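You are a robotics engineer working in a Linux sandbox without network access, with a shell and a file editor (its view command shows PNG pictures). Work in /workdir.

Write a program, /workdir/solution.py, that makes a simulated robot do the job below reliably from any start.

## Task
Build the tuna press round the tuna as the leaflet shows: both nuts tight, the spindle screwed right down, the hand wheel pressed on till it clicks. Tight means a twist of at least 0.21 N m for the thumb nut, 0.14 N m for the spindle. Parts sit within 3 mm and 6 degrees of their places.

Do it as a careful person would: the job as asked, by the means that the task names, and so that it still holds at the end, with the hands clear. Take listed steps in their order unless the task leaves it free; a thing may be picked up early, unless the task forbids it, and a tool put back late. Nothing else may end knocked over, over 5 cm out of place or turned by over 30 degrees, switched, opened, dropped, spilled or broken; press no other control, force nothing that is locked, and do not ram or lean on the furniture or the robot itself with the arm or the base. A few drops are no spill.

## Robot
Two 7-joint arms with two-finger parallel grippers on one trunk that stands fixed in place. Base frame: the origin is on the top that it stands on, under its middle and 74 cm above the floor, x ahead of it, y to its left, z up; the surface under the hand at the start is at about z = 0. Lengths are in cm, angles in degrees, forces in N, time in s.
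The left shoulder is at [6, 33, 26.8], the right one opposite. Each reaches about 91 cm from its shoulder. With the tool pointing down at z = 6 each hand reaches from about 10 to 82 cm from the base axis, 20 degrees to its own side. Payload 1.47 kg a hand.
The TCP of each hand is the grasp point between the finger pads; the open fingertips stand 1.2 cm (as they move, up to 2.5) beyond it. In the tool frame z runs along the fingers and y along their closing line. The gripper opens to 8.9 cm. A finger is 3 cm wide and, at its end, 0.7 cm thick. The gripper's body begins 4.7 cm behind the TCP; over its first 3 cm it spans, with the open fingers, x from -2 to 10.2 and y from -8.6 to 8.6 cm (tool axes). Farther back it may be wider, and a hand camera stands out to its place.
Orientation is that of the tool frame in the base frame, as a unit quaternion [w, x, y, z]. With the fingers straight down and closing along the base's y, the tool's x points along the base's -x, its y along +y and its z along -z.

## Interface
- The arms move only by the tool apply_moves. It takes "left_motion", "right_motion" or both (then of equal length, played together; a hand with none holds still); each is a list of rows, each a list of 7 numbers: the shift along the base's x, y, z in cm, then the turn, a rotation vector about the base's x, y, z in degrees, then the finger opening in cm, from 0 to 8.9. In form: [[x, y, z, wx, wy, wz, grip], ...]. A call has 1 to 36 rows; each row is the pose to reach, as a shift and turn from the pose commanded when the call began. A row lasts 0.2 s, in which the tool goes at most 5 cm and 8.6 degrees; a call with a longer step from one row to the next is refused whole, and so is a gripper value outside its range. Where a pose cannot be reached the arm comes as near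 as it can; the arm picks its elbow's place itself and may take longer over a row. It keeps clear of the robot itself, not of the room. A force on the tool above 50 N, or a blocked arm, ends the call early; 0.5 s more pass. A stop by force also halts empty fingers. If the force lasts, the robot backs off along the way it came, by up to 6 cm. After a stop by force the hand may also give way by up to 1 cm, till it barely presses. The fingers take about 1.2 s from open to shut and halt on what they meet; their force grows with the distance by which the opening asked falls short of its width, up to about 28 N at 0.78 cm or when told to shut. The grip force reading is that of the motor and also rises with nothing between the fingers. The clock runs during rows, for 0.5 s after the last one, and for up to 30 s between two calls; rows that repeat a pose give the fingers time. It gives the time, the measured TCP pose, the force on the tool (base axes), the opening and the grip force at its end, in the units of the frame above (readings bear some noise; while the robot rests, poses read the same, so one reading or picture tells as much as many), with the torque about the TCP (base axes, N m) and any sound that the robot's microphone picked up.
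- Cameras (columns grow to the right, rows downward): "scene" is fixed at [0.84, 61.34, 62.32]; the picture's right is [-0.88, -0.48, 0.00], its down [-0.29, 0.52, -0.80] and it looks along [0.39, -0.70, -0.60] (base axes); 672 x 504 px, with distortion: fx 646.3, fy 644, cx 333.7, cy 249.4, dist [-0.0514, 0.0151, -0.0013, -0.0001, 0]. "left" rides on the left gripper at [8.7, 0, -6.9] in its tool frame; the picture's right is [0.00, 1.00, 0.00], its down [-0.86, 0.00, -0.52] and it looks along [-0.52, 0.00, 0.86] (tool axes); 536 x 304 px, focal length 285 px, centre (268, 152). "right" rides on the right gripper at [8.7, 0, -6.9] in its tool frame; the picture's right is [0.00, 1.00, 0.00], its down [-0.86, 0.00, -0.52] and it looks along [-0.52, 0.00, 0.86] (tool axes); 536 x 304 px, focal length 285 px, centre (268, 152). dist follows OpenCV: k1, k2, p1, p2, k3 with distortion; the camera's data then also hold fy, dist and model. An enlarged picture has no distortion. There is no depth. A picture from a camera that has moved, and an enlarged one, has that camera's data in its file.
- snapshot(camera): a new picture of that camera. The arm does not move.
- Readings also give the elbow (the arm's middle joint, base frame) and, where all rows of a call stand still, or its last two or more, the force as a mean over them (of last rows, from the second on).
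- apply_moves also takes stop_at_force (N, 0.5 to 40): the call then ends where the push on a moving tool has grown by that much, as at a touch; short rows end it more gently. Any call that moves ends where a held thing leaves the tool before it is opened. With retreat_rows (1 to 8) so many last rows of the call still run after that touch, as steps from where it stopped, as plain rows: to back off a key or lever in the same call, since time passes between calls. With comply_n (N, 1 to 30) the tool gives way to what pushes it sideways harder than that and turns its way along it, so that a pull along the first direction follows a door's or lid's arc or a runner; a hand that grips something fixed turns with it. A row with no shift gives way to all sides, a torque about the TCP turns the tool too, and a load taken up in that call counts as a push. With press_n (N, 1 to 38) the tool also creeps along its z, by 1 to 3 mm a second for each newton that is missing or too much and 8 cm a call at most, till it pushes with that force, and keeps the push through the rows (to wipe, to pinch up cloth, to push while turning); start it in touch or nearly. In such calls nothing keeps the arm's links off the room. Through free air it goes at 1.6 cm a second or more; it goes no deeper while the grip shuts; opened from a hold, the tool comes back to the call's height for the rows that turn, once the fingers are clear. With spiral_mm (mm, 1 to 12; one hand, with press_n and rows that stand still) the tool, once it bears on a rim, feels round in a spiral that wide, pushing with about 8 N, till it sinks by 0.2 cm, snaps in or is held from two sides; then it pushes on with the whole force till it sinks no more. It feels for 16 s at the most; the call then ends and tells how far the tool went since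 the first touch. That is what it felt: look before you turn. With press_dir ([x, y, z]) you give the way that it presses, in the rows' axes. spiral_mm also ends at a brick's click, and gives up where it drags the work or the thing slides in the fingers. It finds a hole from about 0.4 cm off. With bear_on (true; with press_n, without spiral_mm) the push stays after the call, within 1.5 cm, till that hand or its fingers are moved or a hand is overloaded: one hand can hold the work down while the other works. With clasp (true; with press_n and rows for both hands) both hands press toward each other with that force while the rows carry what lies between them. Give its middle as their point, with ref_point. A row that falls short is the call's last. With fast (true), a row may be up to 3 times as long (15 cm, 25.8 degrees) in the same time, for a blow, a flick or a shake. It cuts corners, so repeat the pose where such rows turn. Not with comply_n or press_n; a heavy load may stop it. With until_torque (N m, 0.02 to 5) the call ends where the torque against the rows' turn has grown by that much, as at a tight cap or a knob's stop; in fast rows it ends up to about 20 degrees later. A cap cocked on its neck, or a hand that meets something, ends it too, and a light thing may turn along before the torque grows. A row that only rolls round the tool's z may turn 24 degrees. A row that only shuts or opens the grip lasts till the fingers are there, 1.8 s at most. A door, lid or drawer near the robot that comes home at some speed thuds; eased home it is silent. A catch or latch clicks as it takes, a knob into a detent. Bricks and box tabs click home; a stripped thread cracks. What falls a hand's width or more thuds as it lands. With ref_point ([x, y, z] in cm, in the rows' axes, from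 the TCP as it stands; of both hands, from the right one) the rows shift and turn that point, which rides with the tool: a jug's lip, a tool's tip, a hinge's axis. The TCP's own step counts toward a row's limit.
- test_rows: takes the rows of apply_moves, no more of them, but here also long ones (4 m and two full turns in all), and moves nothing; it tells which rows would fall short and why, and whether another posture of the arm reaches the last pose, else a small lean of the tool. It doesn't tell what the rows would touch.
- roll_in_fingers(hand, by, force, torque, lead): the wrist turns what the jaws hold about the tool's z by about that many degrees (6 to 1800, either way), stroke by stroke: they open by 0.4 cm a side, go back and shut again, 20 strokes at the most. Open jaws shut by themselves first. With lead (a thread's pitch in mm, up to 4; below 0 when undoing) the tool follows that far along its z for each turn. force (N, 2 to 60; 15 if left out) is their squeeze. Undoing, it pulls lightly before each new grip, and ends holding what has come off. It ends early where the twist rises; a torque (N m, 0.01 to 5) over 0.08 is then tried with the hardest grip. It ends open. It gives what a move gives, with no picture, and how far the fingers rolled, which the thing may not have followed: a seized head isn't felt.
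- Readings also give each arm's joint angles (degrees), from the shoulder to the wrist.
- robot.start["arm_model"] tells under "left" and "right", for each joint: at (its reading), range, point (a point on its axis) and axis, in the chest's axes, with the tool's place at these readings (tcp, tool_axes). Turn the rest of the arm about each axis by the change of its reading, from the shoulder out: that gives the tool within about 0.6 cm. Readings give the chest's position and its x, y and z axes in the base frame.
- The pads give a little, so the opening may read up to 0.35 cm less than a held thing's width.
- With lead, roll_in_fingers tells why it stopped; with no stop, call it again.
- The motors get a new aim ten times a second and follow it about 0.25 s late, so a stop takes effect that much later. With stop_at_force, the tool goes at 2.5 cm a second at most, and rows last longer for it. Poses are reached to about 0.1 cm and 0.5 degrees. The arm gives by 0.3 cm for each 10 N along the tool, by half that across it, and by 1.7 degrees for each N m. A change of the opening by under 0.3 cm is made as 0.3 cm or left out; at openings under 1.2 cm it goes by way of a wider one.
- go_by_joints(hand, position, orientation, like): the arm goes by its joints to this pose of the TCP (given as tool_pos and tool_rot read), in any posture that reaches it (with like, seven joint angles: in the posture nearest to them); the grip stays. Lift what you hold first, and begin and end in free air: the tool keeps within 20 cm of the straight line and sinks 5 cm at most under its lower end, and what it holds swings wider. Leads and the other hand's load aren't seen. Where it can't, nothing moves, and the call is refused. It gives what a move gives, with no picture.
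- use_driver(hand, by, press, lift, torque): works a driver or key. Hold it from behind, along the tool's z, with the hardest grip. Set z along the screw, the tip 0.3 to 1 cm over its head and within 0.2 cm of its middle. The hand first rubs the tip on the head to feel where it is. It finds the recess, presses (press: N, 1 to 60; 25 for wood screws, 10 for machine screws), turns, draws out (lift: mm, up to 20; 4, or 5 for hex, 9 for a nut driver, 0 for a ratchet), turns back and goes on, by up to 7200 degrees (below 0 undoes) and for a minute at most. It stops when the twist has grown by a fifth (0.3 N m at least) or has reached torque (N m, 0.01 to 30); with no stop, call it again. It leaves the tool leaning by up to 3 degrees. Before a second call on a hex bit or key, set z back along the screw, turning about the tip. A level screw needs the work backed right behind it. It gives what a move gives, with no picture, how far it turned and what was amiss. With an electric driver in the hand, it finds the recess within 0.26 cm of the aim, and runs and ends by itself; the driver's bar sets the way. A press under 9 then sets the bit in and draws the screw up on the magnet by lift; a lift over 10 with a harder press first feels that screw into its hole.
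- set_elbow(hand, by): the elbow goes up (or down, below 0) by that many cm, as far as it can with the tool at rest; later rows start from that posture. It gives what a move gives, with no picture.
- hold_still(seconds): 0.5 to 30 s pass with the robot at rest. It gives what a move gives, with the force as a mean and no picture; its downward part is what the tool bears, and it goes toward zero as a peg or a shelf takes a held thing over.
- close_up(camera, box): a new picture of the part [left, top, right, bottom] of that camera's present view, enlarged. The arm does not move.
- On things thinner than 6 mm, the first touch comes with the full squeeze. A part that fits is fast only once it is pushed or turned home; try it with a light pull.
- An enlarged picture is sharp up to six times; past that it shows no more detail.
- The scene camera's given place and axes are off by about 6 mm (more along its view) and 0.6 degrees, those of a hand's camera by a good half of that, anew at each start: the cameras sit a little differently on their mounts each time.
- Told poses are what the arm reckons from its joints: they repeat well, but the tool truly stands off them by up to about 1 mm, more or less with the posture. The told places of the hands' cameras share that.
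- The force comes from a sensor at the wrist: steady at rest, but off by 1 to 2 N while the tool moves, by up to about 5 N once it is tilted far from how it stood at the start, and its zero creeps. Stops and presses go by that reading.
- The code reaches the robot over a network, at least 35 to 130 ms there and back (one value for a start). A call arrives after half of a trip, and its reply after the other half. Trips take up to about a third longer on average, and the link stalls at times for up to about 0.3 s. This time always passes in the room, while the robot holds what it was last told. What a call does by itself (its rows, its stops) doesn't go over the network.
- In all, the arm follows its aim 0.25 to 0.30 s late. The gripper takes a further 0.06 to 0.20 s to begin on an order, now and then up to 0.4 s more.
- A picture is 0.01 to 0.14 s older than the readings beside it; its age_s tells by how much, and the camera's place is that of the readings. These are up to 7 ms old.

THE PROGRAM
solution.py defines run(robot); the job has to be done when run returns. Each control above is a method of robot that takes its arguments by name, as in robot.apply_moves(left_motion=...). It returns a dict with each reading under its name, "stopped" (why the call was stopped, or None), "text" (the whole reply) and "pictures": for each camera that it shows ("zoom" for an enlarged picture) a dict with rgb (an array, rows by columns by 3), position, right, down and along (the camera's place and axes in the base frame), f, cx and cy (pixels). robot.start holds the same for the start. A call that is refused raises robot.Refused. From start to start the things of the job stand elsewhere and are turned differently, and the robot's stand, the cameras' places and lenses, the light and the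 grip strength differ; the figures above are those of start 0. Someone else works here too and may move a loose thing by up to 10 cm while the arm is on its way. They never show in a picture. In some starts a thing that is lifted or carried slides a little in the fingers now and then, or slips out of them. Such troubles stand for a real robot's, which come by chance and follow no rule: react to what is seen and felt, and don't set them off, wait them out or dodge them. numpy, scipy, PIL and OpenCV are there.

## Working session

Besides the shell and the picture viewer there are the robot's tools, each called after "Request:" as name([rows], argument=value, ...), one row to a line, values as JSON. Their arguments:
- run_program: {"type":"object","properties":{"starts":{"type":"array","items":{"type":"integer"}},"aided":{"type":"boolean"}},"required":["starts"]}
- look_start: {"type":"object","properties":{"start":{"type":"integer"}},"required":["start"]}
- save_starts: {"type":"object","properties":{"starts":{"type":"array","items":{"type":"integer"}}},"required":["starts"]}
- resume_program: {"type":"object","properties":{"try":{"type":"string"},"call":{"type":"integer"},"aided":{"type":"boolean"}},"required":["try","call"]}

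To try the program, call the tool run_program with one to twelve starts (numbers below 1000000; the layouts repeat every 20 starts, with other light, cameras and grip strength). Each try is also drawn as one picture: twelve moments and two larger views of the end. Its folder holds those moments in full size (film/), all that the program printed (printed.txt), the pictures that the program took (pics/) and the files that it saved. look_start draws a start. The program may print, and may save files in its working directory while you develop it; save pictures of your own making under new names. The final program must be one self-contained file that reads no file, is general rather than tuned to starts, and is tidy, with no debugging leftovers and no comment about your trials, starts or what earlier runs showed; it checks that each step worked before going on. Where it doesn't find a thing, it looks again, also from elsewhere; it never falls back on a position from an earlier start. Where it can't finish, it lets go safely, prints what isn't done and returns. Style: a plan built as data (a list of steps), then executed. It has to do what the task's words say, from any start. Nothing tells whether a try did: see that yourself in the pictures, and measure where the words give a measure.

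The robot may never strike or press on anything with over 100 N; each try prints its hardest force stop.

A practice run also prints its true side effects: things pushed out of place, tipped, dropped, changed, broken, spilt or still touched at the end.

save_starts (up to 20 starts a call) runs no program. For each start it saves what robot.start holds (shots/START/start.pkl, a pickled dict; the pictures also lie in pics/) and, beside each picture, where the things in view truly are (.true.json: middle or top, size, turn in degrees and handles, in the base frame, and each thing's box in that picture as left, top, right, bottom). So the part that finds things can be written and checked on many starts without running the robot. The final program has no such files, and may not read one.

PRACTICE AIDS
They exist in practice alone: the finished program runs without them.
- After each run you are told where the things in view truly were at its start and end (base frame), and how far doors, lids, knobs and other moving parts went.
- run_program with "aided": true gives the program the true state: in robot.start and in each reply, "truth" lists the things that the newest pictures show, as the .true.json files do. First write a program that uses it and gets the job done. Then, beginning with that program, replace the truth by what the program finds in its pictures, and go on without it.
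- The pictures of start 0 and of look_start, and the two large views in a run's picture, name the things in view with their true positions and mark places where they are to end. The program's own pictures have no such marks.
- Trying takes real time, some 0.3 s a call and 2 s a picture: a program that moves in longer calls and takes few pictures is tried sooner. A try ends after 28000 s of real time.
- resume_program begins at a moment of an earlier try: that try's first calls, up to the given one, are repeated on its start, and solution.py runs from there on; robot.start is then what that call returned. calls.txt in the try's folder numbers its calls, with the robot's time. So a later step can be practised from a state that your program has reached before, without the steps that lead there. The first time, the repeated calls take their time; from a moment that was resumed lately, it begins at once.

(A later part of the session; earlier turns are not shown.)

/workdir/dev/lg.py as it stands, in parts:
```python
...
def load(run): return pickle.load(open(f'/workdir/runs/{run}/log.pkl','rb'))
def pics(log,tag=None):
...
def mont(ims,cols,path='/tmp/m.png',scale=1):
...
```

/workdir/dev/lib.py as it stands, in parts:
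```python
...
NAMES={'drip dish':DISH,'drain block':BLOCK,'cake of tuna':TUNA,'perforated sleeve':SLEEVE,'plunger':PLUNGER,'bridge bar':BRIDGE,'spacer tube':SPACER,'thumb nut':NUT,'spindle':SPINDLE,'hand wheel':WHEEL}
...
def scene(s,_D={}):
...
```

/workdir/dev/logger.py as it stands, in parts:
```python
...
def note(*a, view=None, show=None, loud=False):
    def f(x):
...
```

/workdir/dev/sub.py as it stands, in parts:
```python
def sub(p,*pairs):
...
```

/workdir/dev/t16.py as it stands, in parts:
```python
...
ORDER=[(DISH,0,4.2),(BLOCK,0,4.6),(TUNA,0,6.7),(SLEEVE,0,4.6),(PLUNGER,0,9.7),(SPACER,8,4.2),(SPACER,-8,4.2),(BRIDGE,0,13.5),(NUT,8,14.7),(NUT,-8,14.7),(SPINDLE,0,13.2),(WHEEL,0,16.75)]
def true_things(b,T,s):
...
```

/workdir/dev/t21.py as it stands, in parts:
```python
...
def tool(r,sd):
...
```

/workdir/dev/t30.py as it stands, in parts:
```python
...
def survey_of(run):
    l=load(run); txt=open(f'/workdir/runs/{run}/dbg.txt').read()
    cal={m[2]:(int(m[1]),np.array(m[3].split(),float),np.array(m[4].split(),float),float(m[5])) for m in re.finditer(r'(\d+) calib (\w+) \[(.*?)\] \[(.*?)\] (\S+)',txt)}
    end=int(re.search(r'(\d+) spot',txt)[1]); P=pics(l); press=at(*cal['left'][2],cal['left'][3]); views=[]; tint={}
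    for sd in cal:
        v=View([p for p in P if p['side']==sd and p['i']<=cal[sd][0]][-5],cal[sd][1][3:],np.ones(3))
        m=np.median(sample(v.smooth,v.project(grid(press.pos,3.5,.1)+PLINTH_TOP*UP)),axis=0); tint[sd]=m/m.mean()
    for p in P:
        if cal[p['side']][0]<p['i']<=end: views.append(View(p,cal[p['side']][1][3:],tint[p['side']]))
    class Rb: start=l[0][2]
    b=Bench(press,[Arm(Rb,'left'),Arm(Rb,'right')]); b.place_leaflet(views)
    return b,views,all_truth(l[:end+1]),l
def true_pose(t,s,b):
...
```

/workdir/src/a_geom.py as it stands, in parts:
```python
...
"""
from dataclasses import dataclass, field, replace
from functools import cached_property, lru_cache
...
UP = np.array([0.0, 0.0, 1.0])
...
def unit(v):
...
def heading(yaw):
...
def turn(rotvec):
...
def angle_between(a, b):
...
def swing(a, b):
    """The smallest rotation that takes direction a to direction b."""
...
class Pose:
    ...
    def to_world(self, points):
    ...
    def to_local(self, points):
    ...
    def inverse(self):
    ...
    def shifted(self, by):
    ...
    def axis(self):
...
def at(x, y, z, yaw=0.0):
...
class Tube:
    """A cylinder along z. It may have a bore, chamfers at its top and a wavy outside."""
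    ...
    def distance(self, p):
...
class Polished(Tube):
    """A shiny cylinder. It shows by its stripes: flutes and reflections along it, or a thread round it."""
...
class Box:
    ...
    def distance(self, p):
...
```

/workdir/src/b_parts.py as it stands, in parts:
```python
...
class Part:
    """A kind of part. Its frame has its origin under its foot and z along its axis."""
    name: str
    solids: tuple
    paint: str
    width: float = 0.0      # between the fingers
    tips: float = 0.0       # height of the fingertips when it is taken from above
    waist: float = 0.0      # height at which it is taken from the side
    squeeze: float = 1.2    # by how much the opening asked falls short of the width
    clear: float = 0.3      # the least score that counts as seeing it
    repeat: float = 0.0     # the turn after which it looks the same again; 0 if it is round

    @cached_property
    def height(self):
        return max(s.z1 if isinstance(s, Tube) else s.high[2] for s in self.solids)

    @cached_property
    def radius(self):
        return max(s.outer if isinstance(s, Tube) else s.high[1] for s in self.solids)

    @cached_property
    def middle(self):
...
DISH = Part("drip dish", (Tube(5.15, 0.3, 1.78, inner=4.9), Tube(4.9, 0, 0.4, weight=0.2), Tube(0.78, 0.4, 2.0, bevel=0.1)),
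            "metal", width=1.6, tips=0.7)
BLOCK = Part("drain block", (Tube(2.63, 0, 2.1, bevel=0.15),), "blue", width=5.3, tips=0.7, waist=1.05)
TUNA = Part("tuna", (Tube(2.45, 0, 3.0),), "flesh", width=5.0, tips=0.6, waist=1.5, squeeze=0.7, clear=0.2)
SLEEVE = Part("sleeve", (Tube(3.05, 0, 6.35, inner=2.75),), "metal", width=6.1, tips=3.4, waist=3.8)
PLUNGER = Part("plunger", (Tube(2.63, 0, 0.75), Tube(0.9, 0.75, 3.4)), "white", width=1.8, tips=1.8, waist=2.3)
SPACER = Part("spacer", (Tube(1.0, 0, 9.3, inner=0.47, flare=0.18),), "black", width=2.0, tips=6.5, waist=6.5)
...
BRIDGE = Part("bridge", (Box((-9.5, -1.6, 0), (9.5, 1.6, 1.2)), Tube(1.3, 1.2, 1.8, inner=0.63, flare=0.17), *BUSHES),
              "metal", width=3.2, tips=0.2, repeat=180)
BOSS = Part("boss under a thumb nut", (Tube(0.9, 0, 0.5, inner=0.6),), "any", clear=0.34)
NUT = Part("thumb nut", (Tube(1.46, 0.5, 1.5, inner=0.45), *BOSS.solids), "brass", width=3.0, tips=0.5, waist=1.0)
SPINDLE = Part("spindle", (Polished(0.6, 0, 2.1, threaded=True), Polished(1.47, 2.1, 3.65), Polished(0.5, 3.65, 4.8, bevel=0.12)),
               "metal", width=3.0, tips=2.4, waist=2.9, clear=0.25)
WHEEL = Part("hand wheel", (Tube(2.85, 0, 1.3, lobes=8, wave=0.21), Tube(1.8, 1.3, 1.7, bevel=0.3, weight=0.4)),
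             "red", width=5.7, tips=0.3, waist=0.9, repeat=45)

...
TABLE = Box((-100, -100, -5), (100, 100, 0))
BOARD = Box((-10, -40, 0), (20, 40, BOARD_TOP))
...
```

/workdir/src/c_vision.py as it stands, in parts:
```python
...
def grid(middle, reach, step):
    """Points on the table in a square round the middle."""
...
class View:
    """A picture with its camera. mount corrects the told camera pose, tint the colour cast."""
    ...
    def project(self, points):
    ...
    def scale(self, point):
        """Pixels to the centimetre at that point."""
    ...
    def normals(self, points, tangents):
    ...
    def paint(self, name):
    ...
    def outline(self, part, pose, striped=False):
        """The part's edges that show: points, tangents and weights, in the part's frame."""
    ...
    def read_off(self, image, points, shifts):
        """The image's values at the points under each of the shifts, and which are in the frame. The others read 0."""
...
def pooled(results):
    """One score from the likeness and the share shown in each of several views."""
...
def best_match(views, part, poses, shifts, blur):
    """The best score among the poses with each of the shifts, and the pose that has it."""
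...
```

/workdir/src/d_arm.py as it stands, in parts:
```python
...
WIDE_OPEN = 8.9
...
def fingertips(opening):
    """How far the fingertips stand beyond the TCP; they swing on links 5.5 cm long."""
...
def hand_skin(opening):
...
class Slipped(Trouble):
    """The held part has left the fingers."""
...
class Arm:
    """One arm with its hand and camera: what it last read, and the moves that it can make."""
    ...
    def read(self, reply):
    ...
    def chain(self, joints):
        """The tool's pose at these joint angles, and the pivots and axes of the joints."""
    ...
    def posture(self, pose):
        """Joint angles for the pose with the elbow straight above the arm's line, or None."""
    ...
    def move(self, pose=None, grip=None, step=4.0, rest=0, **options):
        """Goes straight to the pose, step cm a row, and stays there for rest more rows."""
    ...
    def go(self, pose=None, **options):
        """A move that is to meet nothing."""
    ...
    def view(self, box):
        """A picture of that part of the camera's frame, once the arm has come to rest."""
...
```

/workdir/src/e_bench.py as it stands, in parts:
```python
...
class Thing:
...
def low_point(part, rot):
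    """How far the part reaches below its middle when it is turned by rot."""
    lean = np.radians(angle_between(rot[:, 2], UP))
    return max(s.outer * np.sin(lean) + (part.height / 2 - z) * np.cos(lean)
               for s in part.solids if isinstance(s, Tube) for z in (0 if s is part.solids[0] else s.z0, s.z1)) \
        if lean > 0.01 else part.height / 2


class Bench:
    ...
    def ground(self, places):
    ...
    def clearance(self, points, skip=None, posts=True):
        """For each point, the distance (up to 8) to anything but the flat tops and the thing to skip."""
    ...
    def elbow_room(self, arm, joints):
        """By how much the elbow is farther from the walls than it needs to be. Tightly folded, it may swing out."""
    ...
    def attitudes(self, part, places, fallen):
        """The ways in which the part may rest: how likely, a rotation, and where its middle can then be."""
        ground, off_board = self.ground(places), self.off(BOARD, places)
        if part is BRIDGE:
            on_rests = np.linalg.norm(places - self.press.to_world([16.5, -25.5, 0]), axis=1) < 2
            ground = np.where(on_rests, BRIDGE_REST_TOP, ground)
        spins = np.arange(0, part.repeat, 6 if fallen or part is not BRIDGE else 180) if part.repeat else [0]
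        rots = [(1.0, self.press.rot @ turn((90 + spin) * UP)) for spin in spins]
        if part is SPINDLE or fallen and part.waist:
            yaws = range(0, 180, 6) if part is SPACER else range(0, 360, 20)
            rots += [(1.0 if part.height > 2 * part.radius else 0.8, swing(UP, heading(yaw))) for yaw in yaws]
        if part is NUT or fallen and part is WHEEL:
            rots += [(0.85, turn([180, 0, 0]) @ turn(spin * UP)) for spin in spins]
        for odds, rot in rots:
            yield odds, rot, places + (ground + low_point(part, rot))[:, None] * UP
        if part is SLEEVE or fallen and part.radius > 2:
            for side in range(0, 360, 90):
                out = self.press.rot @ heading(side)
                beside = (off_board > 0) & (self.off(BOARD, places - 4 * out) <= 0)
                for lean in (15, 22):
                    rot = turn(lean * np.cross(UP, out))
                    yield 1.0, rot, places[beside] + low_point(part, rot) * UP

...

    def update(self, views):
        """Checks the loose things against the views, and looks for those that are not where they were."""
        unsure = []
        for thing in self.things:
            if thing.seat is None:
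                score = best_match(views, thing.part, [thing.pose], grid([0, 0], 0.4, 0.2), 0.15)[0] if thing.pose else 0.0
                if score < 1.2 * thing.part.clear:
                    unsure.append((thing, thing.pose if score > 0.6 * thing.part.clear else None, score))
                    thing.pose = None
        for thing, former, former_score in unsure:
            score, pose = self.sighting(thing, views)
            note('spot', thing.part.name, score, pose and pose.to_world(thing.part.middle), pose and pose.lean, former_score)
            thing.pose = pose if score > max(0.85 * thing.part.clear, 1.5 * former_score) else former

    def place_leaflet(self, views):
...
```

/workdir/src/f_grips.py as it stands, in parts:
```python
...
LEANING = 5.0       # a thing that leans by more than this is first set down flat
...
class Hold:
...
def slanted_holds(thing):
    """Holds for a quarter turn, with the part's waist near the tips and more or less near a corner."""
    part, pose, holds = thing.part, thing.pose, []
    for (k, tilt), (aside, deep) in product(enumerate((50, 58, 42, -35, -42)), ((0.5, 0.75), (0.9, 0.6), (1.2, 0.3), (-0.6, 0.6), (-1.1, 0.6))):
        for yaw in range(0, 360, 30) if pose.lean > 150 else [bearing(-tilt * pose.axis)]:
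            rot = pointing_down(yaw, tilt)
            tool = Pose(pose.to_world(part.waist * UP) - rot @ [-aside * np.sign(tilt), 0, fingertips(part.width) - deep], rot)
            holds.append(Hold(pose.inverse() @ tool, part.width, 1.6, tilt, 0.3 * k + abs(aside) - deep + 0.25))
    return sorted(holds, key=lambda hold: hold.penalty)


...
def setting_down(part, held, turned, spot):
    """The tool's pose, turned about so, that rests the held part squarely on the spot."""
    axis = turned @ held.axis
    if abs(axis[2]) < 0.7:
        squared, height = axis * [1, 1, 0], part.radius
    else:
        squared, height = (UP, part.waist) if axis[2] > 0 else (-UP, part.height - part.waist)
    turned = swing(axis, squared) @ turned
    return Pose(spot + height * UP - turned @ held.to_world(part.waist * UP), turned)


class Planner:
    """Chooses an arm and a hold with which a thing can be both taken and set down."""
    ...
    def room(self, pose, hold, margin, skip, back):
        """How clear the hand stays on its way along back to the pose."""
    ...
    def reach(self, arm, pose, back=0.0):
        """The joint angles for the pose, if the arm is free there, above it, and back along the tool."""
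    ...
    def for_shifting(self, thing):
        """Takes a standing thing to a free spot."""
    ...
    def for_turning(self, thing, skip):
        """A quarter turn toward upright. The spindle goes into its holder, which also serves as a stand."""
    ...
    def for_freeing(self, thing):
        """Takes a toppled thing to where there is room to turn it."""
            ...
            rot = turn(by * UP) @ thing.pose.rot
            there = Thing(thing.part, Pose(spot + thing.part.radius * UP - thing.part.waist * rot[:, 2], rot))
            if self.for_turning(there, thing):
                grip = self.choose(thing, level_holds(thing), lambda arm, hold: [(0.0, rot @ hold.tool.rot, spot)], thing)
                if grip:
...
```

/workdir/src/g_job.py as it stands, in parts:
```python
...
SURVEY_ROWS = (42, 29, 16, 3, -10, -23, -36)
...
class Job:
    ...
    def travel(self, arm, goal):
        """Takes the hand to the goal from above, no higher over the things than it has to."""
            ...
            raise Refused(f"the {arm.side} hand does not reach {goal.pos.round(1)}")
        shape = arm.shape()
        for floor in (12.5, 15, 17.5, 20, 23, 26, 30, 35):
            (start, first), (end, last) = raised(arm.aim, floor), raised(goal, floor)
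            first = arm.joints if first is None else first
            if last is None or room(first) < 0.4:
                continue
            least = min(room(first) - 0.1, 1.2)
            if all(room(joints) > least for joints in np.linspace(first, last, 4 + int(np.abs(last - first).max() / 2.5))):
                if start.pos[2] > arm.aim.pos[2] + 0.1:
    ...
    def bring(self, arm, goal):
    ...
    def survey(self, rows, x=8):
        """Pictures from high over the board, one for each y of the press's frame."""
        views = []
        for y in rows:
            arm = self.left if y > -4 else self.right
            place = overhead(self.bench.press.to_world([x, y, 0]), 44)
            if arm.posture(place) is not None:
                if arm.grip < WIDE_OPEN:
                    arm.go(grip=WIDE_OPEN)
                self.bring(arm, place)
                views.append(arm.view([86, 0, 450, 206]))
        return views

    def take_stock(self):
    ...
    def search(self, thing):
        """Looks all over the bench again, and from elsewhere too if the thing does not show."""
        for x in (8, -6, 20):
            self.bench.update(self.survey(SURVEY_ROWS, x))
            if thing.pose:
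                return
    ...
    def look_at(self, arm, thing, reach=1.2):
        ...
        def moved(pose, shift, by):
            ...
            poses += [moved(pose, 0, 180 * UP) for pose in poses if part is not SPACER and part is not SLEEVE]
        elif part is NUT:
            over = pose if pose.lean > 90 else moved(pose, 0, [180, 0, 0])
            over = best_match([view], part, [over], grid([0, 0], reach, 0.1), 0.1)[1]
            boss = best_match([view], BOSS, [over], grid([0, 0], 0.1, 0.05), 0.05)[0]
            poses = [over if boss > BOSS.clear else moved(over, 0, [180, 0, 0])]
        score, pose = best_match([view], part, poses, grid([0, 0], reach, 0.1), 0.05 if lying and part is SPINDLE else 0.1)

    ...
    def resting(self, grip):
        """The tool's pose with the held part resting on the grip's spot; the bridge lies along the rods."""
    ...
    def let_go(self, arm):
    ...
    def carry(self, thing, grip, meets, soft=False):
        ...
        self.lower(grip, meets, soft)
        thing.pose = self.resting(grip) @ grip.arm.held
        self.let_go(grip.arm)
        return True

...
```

View /tmp/m.png

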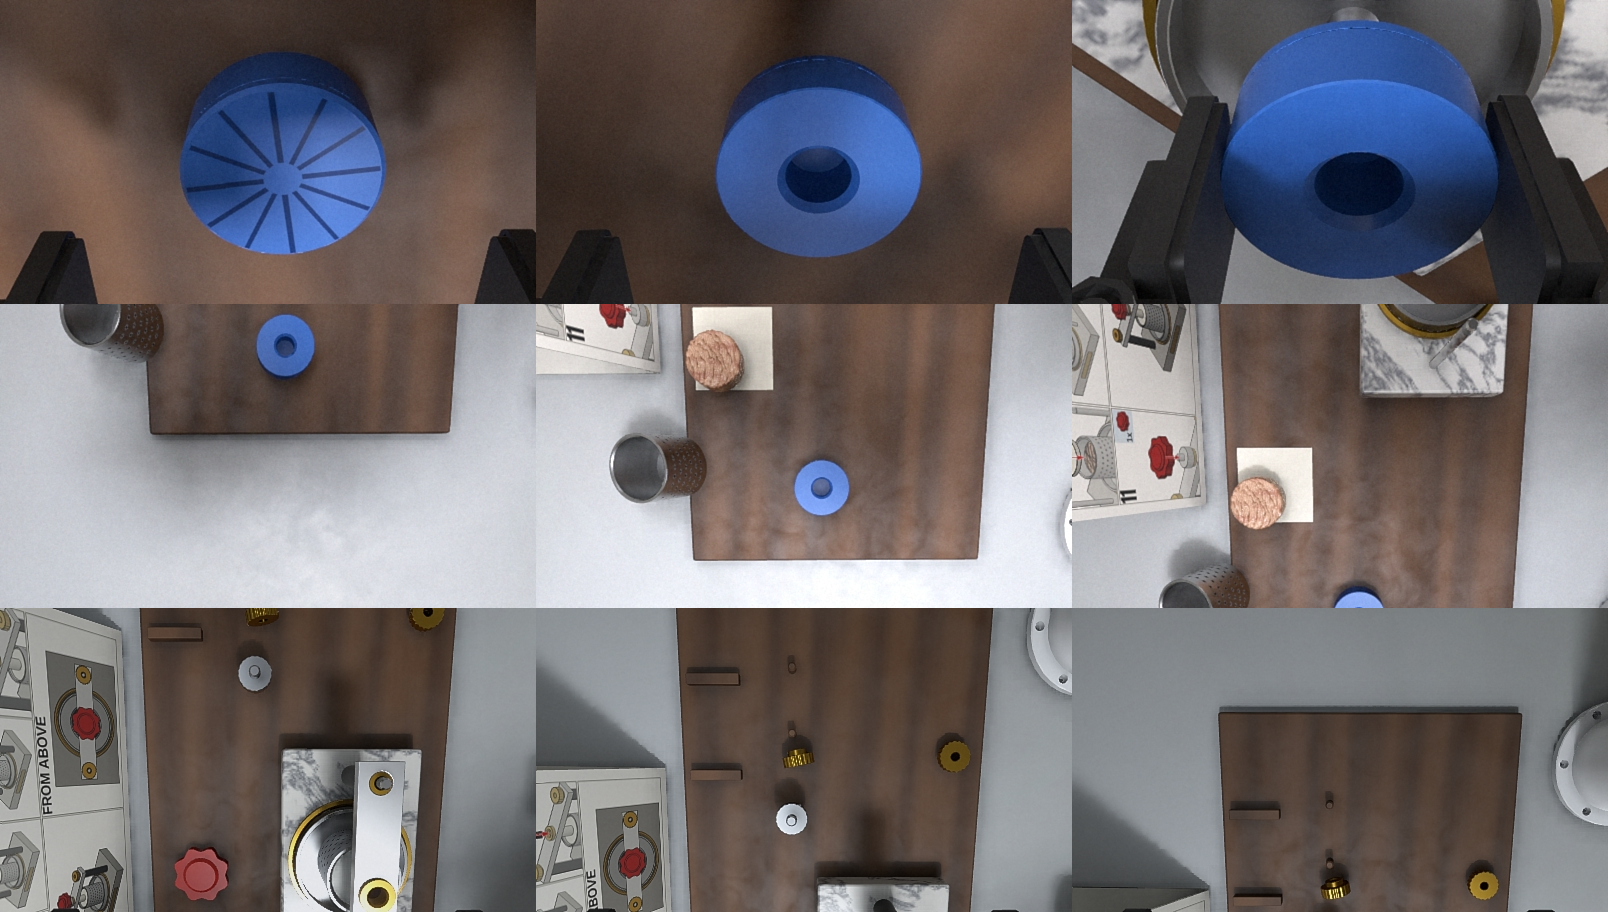

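```bash
cd /workdir/dev; export OMP_NUM_THREADS=1; cat > t34.py <<'E'
from t30 import *
b,vs,T,l=survey_of('021_start41')
b.things=[Thing(NAMES[t['name']],true_pose(t,41,b)) for t in T if t['name'] in NAMES]
class Rb: start=l[0][2]
arm=Arm(Rb,'left'); arm.read(l[149][2]); arm.aim=arm.pose; arm.press=b.press
sl=[t for t in b.things if t.part is SLEEVE][0]; print(sl.middle,sl.pose.lean)
pl=Planner(b,[arm]); g=pl.for_shifting(sl); take=sl.pose@g.hold.tool
rise = sl.pose.to_world(SLEEVE.skin)[:, 2].max() + 3 - take.to_world(hand_skin(g.hold.width))[:, 2].min()
goal=take.shifted(rise*take.axis/take.axis[2]); print(goal.pos,goal.yaw)
shape=arm.shape()
for up in (0,2,4,6,10):
    j=arm.posture(goal.shifted(up*UP)); p=arm.chain(j)[0].to_world(shape[::3]); print(up,j,b.clearance(p,None,False).min(),p[:,2].min(),b.elbow_room(arm,j))
p=arm.chain(arm.joints)[0].to_world(shape[::3]); print(arm.joints,b.clearance(p,None,False).min(),p[:,2].min(),b.elbow_room(arm,arm.joints))
print(b.leaflet.pos)
E
python t34.py; grep "spot sleeve" ../runs/021_start41/dbg.txt; cat > t35.py <<'E'
from t30 import *
b,vs,T,l=survey_of('021_start45')
txt=open('/workdir/runs/021_start45/dbg.txt').read()
mount={m[1]:np.array(m[2].split(),float)[3:] for m in re.finditer(r'calib (\w+) \[(.*?)\]',txt)}
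V=[View(p,mount[p['side']],np.ones(3)) for p in pics(l) if 316<p['i']<=343][-3:]
for yaw in range(240,300,10):
    rot=swing(UP,heading(yaw)); pose=Pose(np.array([34.4,-20.7,2.66])-rot@NUT.middle,rot)
    o=[]
    for bc in (1,0):
        for v in V: v.by_colour=bc
        o.append(best_match(V,NUT,[pose],grid([0,0],.5,.25),.15)[0])
    print(yaw,np.array(o))
v=V[1]; u=v.project(np.array([34.4,-20.7,2.66])).astype(int)
ims=[]
for v in V[1:]:
    u=v.project(np.array([34.4,-20.7,2.66])).astype(int); sl=(slice(max(u[1]-30,0),u[1]+30),slice(u[0]-30,u[0]+30))
    ims+=[np.uint8(v.image[sl]),np.uint8(255*v.paint('brass')[sl])[...,None].repeat(3,2)]
mont(ims,4,scale=5)
E
python t35.py
```

```text
[52.3 21.   4.1] 22.999999999999993
[56.4  21.   13.76] -8.139362045025065
0 [11.38 32.86  0.   85.01  4.43 84.74  2.56] 0.8926878840835712 11.750116893329265 31.480219923181195
2 [11.35 31.81  0.   83.31  4.41 87.48  2.75] 0.892336026284454 13.750143706705542 31.8699403010905
4 [11.32 30.96  0.   81.33  4.39 90.31  2.94] 0.892191680829697 15.75015167698557 32.19209042743113
6 [11.29 30.32  0.   79.04  4.39 93.23  3.14] 0.892189066744784 17.750139115944858 32.438164465069335
10 [11.23 29.73  0.   73.42  4.42 99.43  3.57] 0.8927753817249595 21.749989143889245 32.6633669439906
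[ 57.    7.4   1.7 121.8  -0.3  50.9  14. ] 3.7284945929723805 13.481481477975317 46.63670505189451
[ 53.37 -11.13   0.3 ]
  71 spot sleeve 0.53 [52.46 21.08 4.09] 22.00 0.00
240 [0.04 0.06]
250 [0.05 0.08]
260 [0.08 0.1 ]
270 [0.11 0.15]
280 [0.22 0.3 ]
290 [0.16 0.23]
```

View /tmp/m.png

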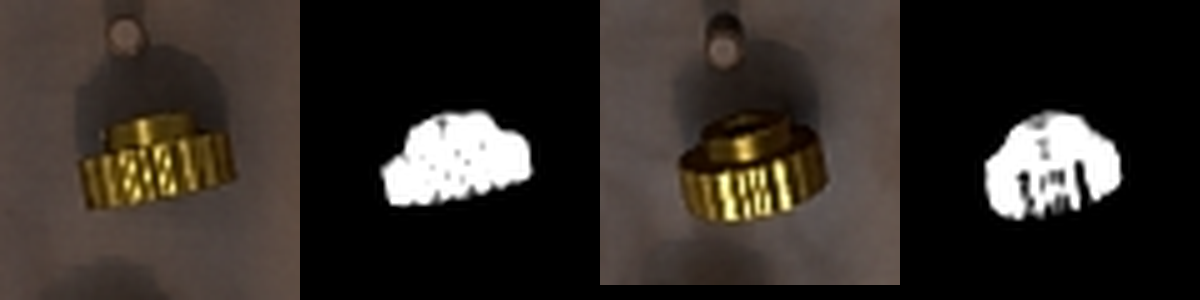

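```bash
cd /workdir/dev; export OMP_NUM_THREADS=1; grep -h "look thumb nut" ../runs/*start14/dbg.txt ../runs/*start34/dbg.txt ../runs/*start54/dbg.txt | awk '$9>20' | cut -c1-100; cat > t35.py <<'E'
from t30 import *
b,vs,T,l=survey_of('021_start45')
txt=open('/workdir/runs/021_start45/dbg.txt').read()
mount={m[1]:np.array(m[2].split(),float)[3:] for m in re.finditer(r'calib (\w+) \[(.*?)\]',txt)}
P=[p for p in pics(l) if 316<p['i']<=343][-3:]
V=[View(p,mount[p['side']],np.ones(3)) for p in P]
W=[View(p,mount[p['side']],np.ones(3)) for p in P]
for v in W:
    pa=v.paint('brass'); v.image=np.float32(40+60*pa)[...,None].repeat(3,2)
def stripe_score(pose,shifts):
    out=[]
    for v in V:
        part=replace(NUT,solids=(Polished(1.46,.5,1.5,inner=.45),Polished(0.9, 0, 0.5, inner=0.6)))
        points, tangents, weights = v.outline(part, pose, True)
        points = pose.to_world(points)
        nx, ny = v.normals(points, tangents @ pose.rot.T).T
        doubled = np.float32(np.column_stack([nx * nx - ny * ny, 2 * nx * ny]) * weights[:, None])
        grain, shown = v.read_off(v.grain(.15 * v.scale(points.mean(0))), points, shifts)
        share = shown @ np.float32(weights)
        out.append([np.maximum(grain.reshape(len(shifts), -1) @ doubled.ravel(), 0) / (share + 1e-6),share/weights.sum()])
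    return pooled(out).max()
for yaw in list(range(80,130,10))+list(range(260,310,10)):
    rot=swing(UP,heading(yaw)); pose=Pose(np.array([34.4,-20.7,2.66])-rot@NUT.middle,rot)
    print(yaw,np.array([best_match(V,NUT,[pose],grid([0,0],.5,.25),.15)[0],best_match(W,NUT,[pose],grid([0,0],.5,.25),.15)[0],stripe_score(pose,grid([0,0],.5,.25))]))
E
python t35.py
```

```text
 322 look thumb nut 0.65 [28.89 -40.93 0.75] 180.00 -90.00
 374 look thumb nut 0.55 [28.90 -40.93 0.75] 180.00 -90.00
 392 look thumb nut 0.55 [28.89 -40.92 0.75] 180.00 -90.00
 410 look thumb nut 0.55 [28.88 -40.93 0.75] 180.00 -90.00
 428 look thumb nut 0.54 [28.87 -40.92 0.75] 180.00 -90.00
 273 look thumb nut 0.52 [28.87 -40.96 0.75] 180.00 -90.00
 279 look thumb nut 0.58 [28.84 -41.01 0.75] 180.00 -90.00
 299 look thumb nut 0.50 [34.98 -14.72 4.06] 90.05 -90.92
 309 look thumb nut 0.52 [28.89 -40.98 0.75] 180.00 -90.00
 315 look thumb nut 0.57 [28.84 -41.05 0.75] 180.00 -90.00
 335 look thumb nut 0.53 [34.97 -14.81 4.26] 90.00 -90.36
80 [0.09 0.12 0.13]
90 [0.12 0.16 0.14]
100 [0.28 0.2  0.35]
110 [0.18 0.17 0.25]
120 [0.11 0.16 0.13]
260 [0.08 0.13 0.09]
270 [0.11 0.18 0.16]
280 [0.22 0.24 0.3 ]
290 [0.16 0.21 0.23]
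300 [0.12 0.17 0.12]
```

```bash
cd /workdir/dev; export OMP_NUM_THREADS=1; python - <<'E'
from lib import *
l=load('021_start42')
ims=[]
for run in ('021_start42','021_start45'):
    P=[p for p in pics(load(run)) if p['i']<72]
    ims+=[p['rgb'] for p in P if 27<p['i']<40][2:4]
print(ls:=[f for f in __import__('os').listdir('/workdir/runs/021_start41') if f.startswith('v01')])
ims+=[np.array(Image.open('/workdir/runs/021_start41/v0160.jpg')),np.array(Image.open('/workdir/runs/021_start41/v0180.jpg'))]
mont(ims,3)
E
ls ../pics ../shots | head -40
```

```text
['v0148.jpg', 'v0119.jpg', 'v0180.jpg', 'v0112.jpg', 'v0160.jpg', 'v0101.jpg', 'v0125.jpg', 'v0191.jpg']
../pics:

../shots:
0
1
10
11
12
13
14
15
16
17
18
19
2
3
4
5
6
7
8
9
```

View /tmp/m.png

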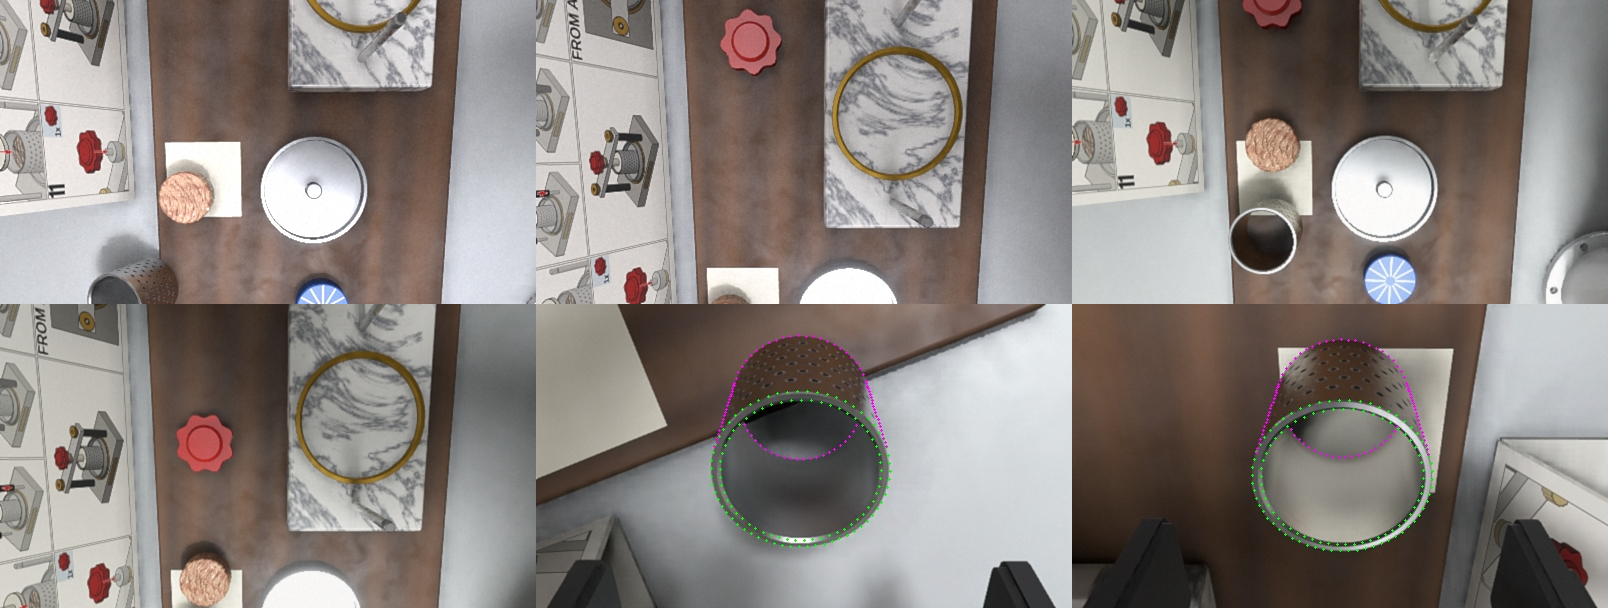

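```bash
cd /workdir/dev; export OMP_NUM_THREADS=1
python - <<'E'
from sub import sub
sub('b_parts.py',
'''    repeat: float = 0.0     # the turn after which it looks the same again; 0 if it is round
''','''    repeat: float = 0.0     # the turn after which it looks the same again; 0 if it is round
    side: float = 90.0      # its lean when it lies on its side
    mark: "Part" = None     # what shows only when it is upside down
''',
'''BLOCK = Part("drain block", (Tube(2.63, 0, 2.1, bevel=0.15),), "blue", width=5.3, tips=0.7, waist=1.05)''',
'''BLOCK = Part("drain block", (Tube(2.63, 0, 2.1, bevel=0.15),), "blue", width=5.3, tips=0.7, waist=1.05,
             mark=Part("socket", (Tube(1.06, 0, 0.01), Tube(0.86, 0.2, 0.21)), "any"))''',
'''"white", width=1.8, tips=1.8, waist=2.3)''','''"white", width=1.8, tips=1.8, waist=0.4, side=123)''',
'''BOSS = Part("boss under a thumb nut", (Tube(0.9, 0, 0.5, inner=0.6),), "any", clear=0.34)
NUT = Part("thumb nut", (Tube(1.46, 0.5, 1.5, inner=0.45), *BOSS.solids), "brass", width=3.0, tips=0.5, waist=1.0)''',
'''BOSS = Part("boss", (Tube(0.9, 0, 0.5, inner=0.6),), "any", clear=0.34)
NUT = Part("thumb nut", (Tube(1.46, 0.5, 1.5, inner=0.45), *BOSS.solids), "brass", width=3.0, tips=0.5, waist=1.0, mark=BOSS)''',
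'''"red", width=5.7, tips=0.3, waist=0.9, repeat=45)''','''"red", width=5.7, tips=0.3, waist=0.7, repeat=45, mark=Part("socket", (Tube(0.52, 0, 0.01),), "any"))''')
sub('e_bench.py',
'''    lean = np.radians(angle_between(rot[:, 2], UP))
    return max(s.outer * np.sin(lean) + (part.height / 2 - z) * np.cos(lean)
               for s in part.solids if isinstance(s, Tube) for z in (0 if s is part.solids[0] else s.z0, s.z1)) \\
        if lean > 0.01 else part.height / 2
''','''    lean = np.radians(angle_between(rot[:, 2], UP))
    if lean < 0.01 or part is BRIDGE:
        return part.height / 2
    return max(s.outer * np.sin(lean) + (part.height / 2 - z) * np.cos(lean) for s in part.solids for z in (s.z0, s.z1))
''',
'''swing(UP, heading(yaw))) for yaw in yaws]
        if part is NUT or fallen and part is WHEEL:''','''turn(part.side * heading(yaw))) for yaw in yaws]
        if part is NUT or fallen and part.mark:''',
'''    def update(self, views):
        """Checks the loose things against the views, and looks for those that are not where they were."""''',
'''    def update(self, views, least=0.85):
        """Checks the loose things against the views, and looks for those that are not where they were."""''',
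'''max(0.85 * thing.part.clear,''','''max(least * thing.part.clear,''')
sub('f_grips.py',
'''    part, pose, holds = thing.part, thing.pose, []
    for (k''','''    part, pose, holds = thing.part, thing.pose, []
    width = max(part.width, 2 * part.radius)
    for (k''',
'''fingertips(part.width) - deep], rot)
            holds.append(Hold(pose.inverse() @ tool, part.width, 1.6,''','''fingertips(width) - deep], rot)
            holds.append(Hold(pose.inverse() @ tool, width, 1.6,''',
'''    """The tool's pose, turned about so, that rests the held part squarely on the spot."""
    axis = turned @ held.axis
    if abs(axis[2]) < 0.7:
        squared, height = axis * [1, 1, 0], part.radius
    else:
        squared, height = (UP, part.waist) if axis[2] > 0 else (-UP, part.height - part.waist)
    turned = swing(axis, squared) @ turned
    return Pose(spot + height * UP - turned @ held.to_world(part.waist * UP), turned)
''','''    """The tool's pose, turned about so, that rests the held part on the spot; squarely, if it is nearly square."""
    axis = turned @ held.axis
    squared = axis * ([1, 1, 0] if abs(axis[2]) < 0.7 else UP)
    if angle_between(axis, squared) < 25:
        turned = swing(axis, squared) @ turned
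    return rested(part, turned @ held.rot, spot) @ held.inverse()


def rested(part, rot, spot):
    """The pose of a part that is turned by rot and rests with its waist over the spot."""
    return Pose(spot - part.waist * rot[:, 2] * [1, 1, 0] + (low_point(part, rot) - part.height / 2 * rot[2, 2]) * UP, rot)
''',
'''            there = Thing(thing.part, Pose(spot + thing.part.radius * UP - thing.part.waist * rot[:, 2], rot))
            if self.for_turning(there, thing):''','''            if self.for_turning(Thing(thing.part, rested(thing.part, rot, spot)), thing):''')
sub('g_job.py',
'''        shape = arm.shape()
        for floor''','''        shape = arm.shape()
        for floor''',
'''            if last is None or room(first) < 0.4:
                continue
            least = min(room(first) - 0.1, 1.2)
            if all(''','''            least = min(room(first), room(last), 1.3) - 0.1
            if least > 0.3 and all(''',
'''            if arm.posture(place) is not None:
                if arm.grip < WIDE_OPEN:
                    arm.go(grip=WIDE_OPEN)
                self.bring(arm, place)
                views.append(arm.view([86, 0, 450, 206]))
''','''            if arm.grip < WIDE_OPEN:
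                arm.go(grip=WIDE_OPEN)
            with suppress(Refused):
                self.bring(arm, place)
                views.append(arm.view([86, 0, 450, 206]))
''',
'''        for x in (8, -6, 20):
            self.bench.update(self.survey(SURVEY_ROWS, x))
''','''        views = []
        for x, least in ((8, 0.85), (-3, 0.6), (19, 0.4)):
            views += self.survey(SURVEY_ROWS, x)
            self.bench.update(views, least)
''',
'''        elif part is NUT:
            over = pose if pose.lean > 90 else moved(pose, 0, [180, 0, 0])
            over = best_match([view], part, [over], grid([0, 0], reach, 0.1), 0.1)[1]
            boss = best_match([view], BOSS, [over], grid([0, 0], 0.1, 0.05), 0.05)[0]
            poses = [over if boss > BOSS.clear else moved(over, 0, [180, 0, 0])]
''','''        elif part.mark:
            upright, flipped = sorted((poses, [moved(pose, 0, [180, 0, 0]) for pose in poses]), key=lambda poses: poses[0].lean)
            over = best_match([view], part, flipped, grid([0, 0], reach, 0.1), 0.1)[1]
            marked = best_match([view], part.mark, [over], grid([0, 0], 0.1, 0.05), 0.05)[0]
            note('mark', marked)
            poses = flipped if marked > part.mark.clear else upright
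''',
'''        thing.pose = self.resting(grip) @ grip.arm.held
        self.let_go(grip.arm)
''','''        rest = self.resting(grip) @ grip.arm.held
        thing.pose = Pose(grip.spot) if LEANING < rest.lean < 45 else rest
        self.let_go(grip.arm)
''')
sub('a_geom.py','from dataclasses import','from contextlib import suppress\nfrom dataclasses import')
E
cat > dropper.py <<'E'


# dev only: drops parts on purpose in mid carry, to practise the recovery
DROP_ODDS = {DISH: .1, BLOCK: .4, TUNA: .25, SLEEVE: .4, PLUNGER: .6, SPACER: .3, BRIDGE: .1, NUT: .35, SPINDLE: .3, WHEEL: .9}
_lower = Job.lower; _dropped = set(); _rng = []
def _dropping(self, grip, meets=0.0, soft=False):
    arm = grip.arm; thing = arm.load
    if not _rng: _rng.append(np.random.default_rng(int(np.sum(self.robot.start['pictures']['scene']['rgb'], dtype=np.int64))))
    rng = _rng[0]
    if id(thing) not in _dropped:
        _dropped.add(id(thing))
        if rng.random() < DROP_ODDS[thing.part]:
            shape = arm.shape()
            for _ in range(30):
                tilt = rng.uniform(-10, 10) if thing.part in (DISH, BRIDGE) else rng.uniform(-30, 75) if thing.part is not WHEEL else rng.uniform(55, 80)
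                a = Pose(arm.aim.pos, arm.aim.rot @ turn([0, tilt - grip.hold.tilt, 0]))
                a = a.shifted((rng.uniform(12.5, 15) - a.to_world(shape)[:, 2].min()) * UP)
                b = a.shifted(unit((grip.spot - a.pos) * [1, 1, 0]) * rng.uniform(1, 8))
                if all(self.planner.reach(arm, p) is not None and self.bench.clearance(p.to_world(shape), thing).min() > 1.5 for p in (a, b)):
                    self.travel(arm, a)
                    note('DROP', thing.part.name, tilt, loud=False)
                    arm.load = None
                    arm.move(b, grip=arm.width + 2.5, step=2.0, rest=2)
                    arm.load = thing
                    raise Slipped(f'DROP {thing.part.name}')
    return _lower(self, grip, meets, soft)
Job.lower = _dropping
E
cat build.sh; (python t16.py 0 > /tmp/a0 2>&1 & python t16.py 1 > /tmp/a1 2>&1; wait); cat /tmp/a0 /tmp/a1
```

```text
#!/bin/bash
# build.sh [extra dev files...]
cd /workdir; cat src/*.py "$@" > solution.py; python3 -m py_compile solution.py
0 *spind:Rt50[0.6] 2s
2 *sleev:Lt-11@[14. 22.] *spind:R[0.2]w4.8@[14.  4.] *spind:Rt50 2s
4 *spind:Lw2.9@[14. 14.] *spind:Lt50 2s
6 *sleev:Lt-16@[14. 26.] plung:Lt-12 *nut:Rt-12>0.5@[ 14. -10.] *spind:R[0.7]w1.0@[ 14. -10.] *spind:Lt-35[0.4] 4s
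8 plung:Lt-12 1s
10 *spind:Rt50[0.1] 1s
12 plung:Rt-24[0.3] *spind:Rw1.2@[ 14. -10.] *spind:Lt42 3s
14 plung:Lt-12 *nut:Rt50 *nut:Rt50[0.7] *spind:Rt50 3s
16 *spind:Rt50 1s
18 *spind:Rt-35[0.6] 2s
1 *sleev:Lt-23@[14. 28.] *nut:Rt-12@[  2. -34.] 3s
3 *sleev:Lt-20@[14. 24.] plung:Rt-12 *nut:Rt-24[0.5]@[14.  2.] *spind:Rt-35[1.0] 3s
5 plung:Lt-12 2s
7 *sleev:Lt16@[14. 20.] *nut:Rt-12@[  2. -34.] *spind:Rt-35 2s
9 *nut:Rt-12>0.5@[14.  2.] *nut:Rt-12@[  2. -34.] *spind:R[0.7]w2.9@[14.  2.] *spind:Rt-35[0.3] 4s
11 block:Lt-24[0.8]>0.1 *nut:Rt-12@[14.  4.] *spind:Rt50[0.3] 2s
13 *spind:L[0.7]w2.9@[14. -8.] *spind:Lt50 3s
15 plung:Rt-24[0.4] *spind:Lw4.8@[ 14. -10.] *spind:Lt50 4s
17 plung:Rt-12 *spind:Rw4.8@[ 14. -10.] *spind:Rt42 2s
19 plung:Lt-24 *nut:Rt-12>0.5@[ 14. -10.] *spind:Rt50 3s
```

```bash
cd /workdir/dev; export OMP_NUM_THREADS=1; cat > t36.py <<'E'
# mark scores on logged close looks: t36.py RUNGLOB...
from lib import *
import sys,glob,os,re
inv={v.name:k for k,v in NAMES.items()}; out={}
for d in sorted(sum([glob.glob('/workdir/runs/'+g+'*') for g in sys.argv[1:]],[])):
    run=os.path.basename(d); l=load(run); txt=open(d+'/dbg.txt').read(); P={p['i']:p for p in pics(l)}
    mount={m[1]:np.array(m[2].split(),float)[3:] for m in re.finditer(r'calib (\w+) \[(.*?)\]',txt)}
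    for m in re.finditer(r'(\d+) look (drain block|hand wheel) (\S+) \[(.*?)\] (\S+) (\S+)',txt):
        part=NAMES[m[2]]; c=np.array(m[4].split(),float); p=P[int(m[1])]; v=View(p,mount[p['side']],np.ones(3)); v.by_colour=.5
        T=[t for t in p['truth'] if t['name']==m[2]]
        if not T or 5<T[0]['tilt']<170 or np.linalg.norm(T[0]['centre']-c)>1: continue
        rots=[turn(s*UP)@turn([180,0,0]) for s in (range(0,45,4) if part is WHEEL else [0])]
        over=best_match([v],part,[Pose(c-r@part.middle,r) for r in rots],grid([0,0],1.2,.1),.1)[1]
        sc=best_match([v],part.mark,[over],grid([0,0],.1,.05),.05)[0]
        out.setdefault((m[2],T[0]['tilt']>90),[]).append(int(100*sc))
for k,a in out.items(): print(k,sorted(a))
E
python t36.py 020 021 > /tmp/a0 & cat > t37.py <<'E'
# planner on fallen parts
from t16 import *
rng=np.random.default_rng(1); res={}
for s in (0,3,4,7,12,17):
    b,vs,T,_=scene(s); b.place_leaflet(vs); true_things(b,T,s)
    class Rb: start=pickle.load(open('survey.pkl','rb'))[s]['start']
    arms=[Arm(Rb,'left'),Arm(Rb,'right')]
    for a in arms: a.press=b.press
    pl=Planner(b,arms)
    for part,y,z in ORDER:
        th=[t for t in b.things if t.part is part and t.seat is None][0]; home=th.middle
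        for lean in ([part.side] if part.waist else [])+([180] if part.mark else []):
            while True:
                spot=home*[1,1,0]+rng.normal(size=3)*[5,5,0]; spot[2]=b.ground(spot[None])[0]
                th.pose=rested(part,turn(lean*heading(rng.uniform(0,360))),spot); pts=th.pose.to_world(part.skin)
                if b.clearance(pts,th).min()>0 and distance((TABLE,BOARD),b.press.to_local(pts)).min()>-.05: break
            o=''
            try:
                for k in range(5):
                    if th.pose.lean<=45: break
                    g=pl.for_turning(th,th); o+='T' if g else 'F'; g=g or pl.for_freeing(th)
                    th.pose=setting_down(part,g.hold.tool.inverse(),g.turned,g.spot)@g.hold.tool.inverse()
                else: o+='!loop'
            except AttributeError: o+=f'!{b.press.to_local(spot)[:2].round()}'
            res.setdefault((part.name,lean),[]).append(o)
        th.seat=at(0,y,z,90); th.pose=b.press@th.seat
for k,v in res.items(): print(k,*v)
E
python t37.py; wait; cat /tmp/a0
```

```text
Still running in the background as job /tmp/bash_jobs.1000/caa29108613b (pid 7985).
```

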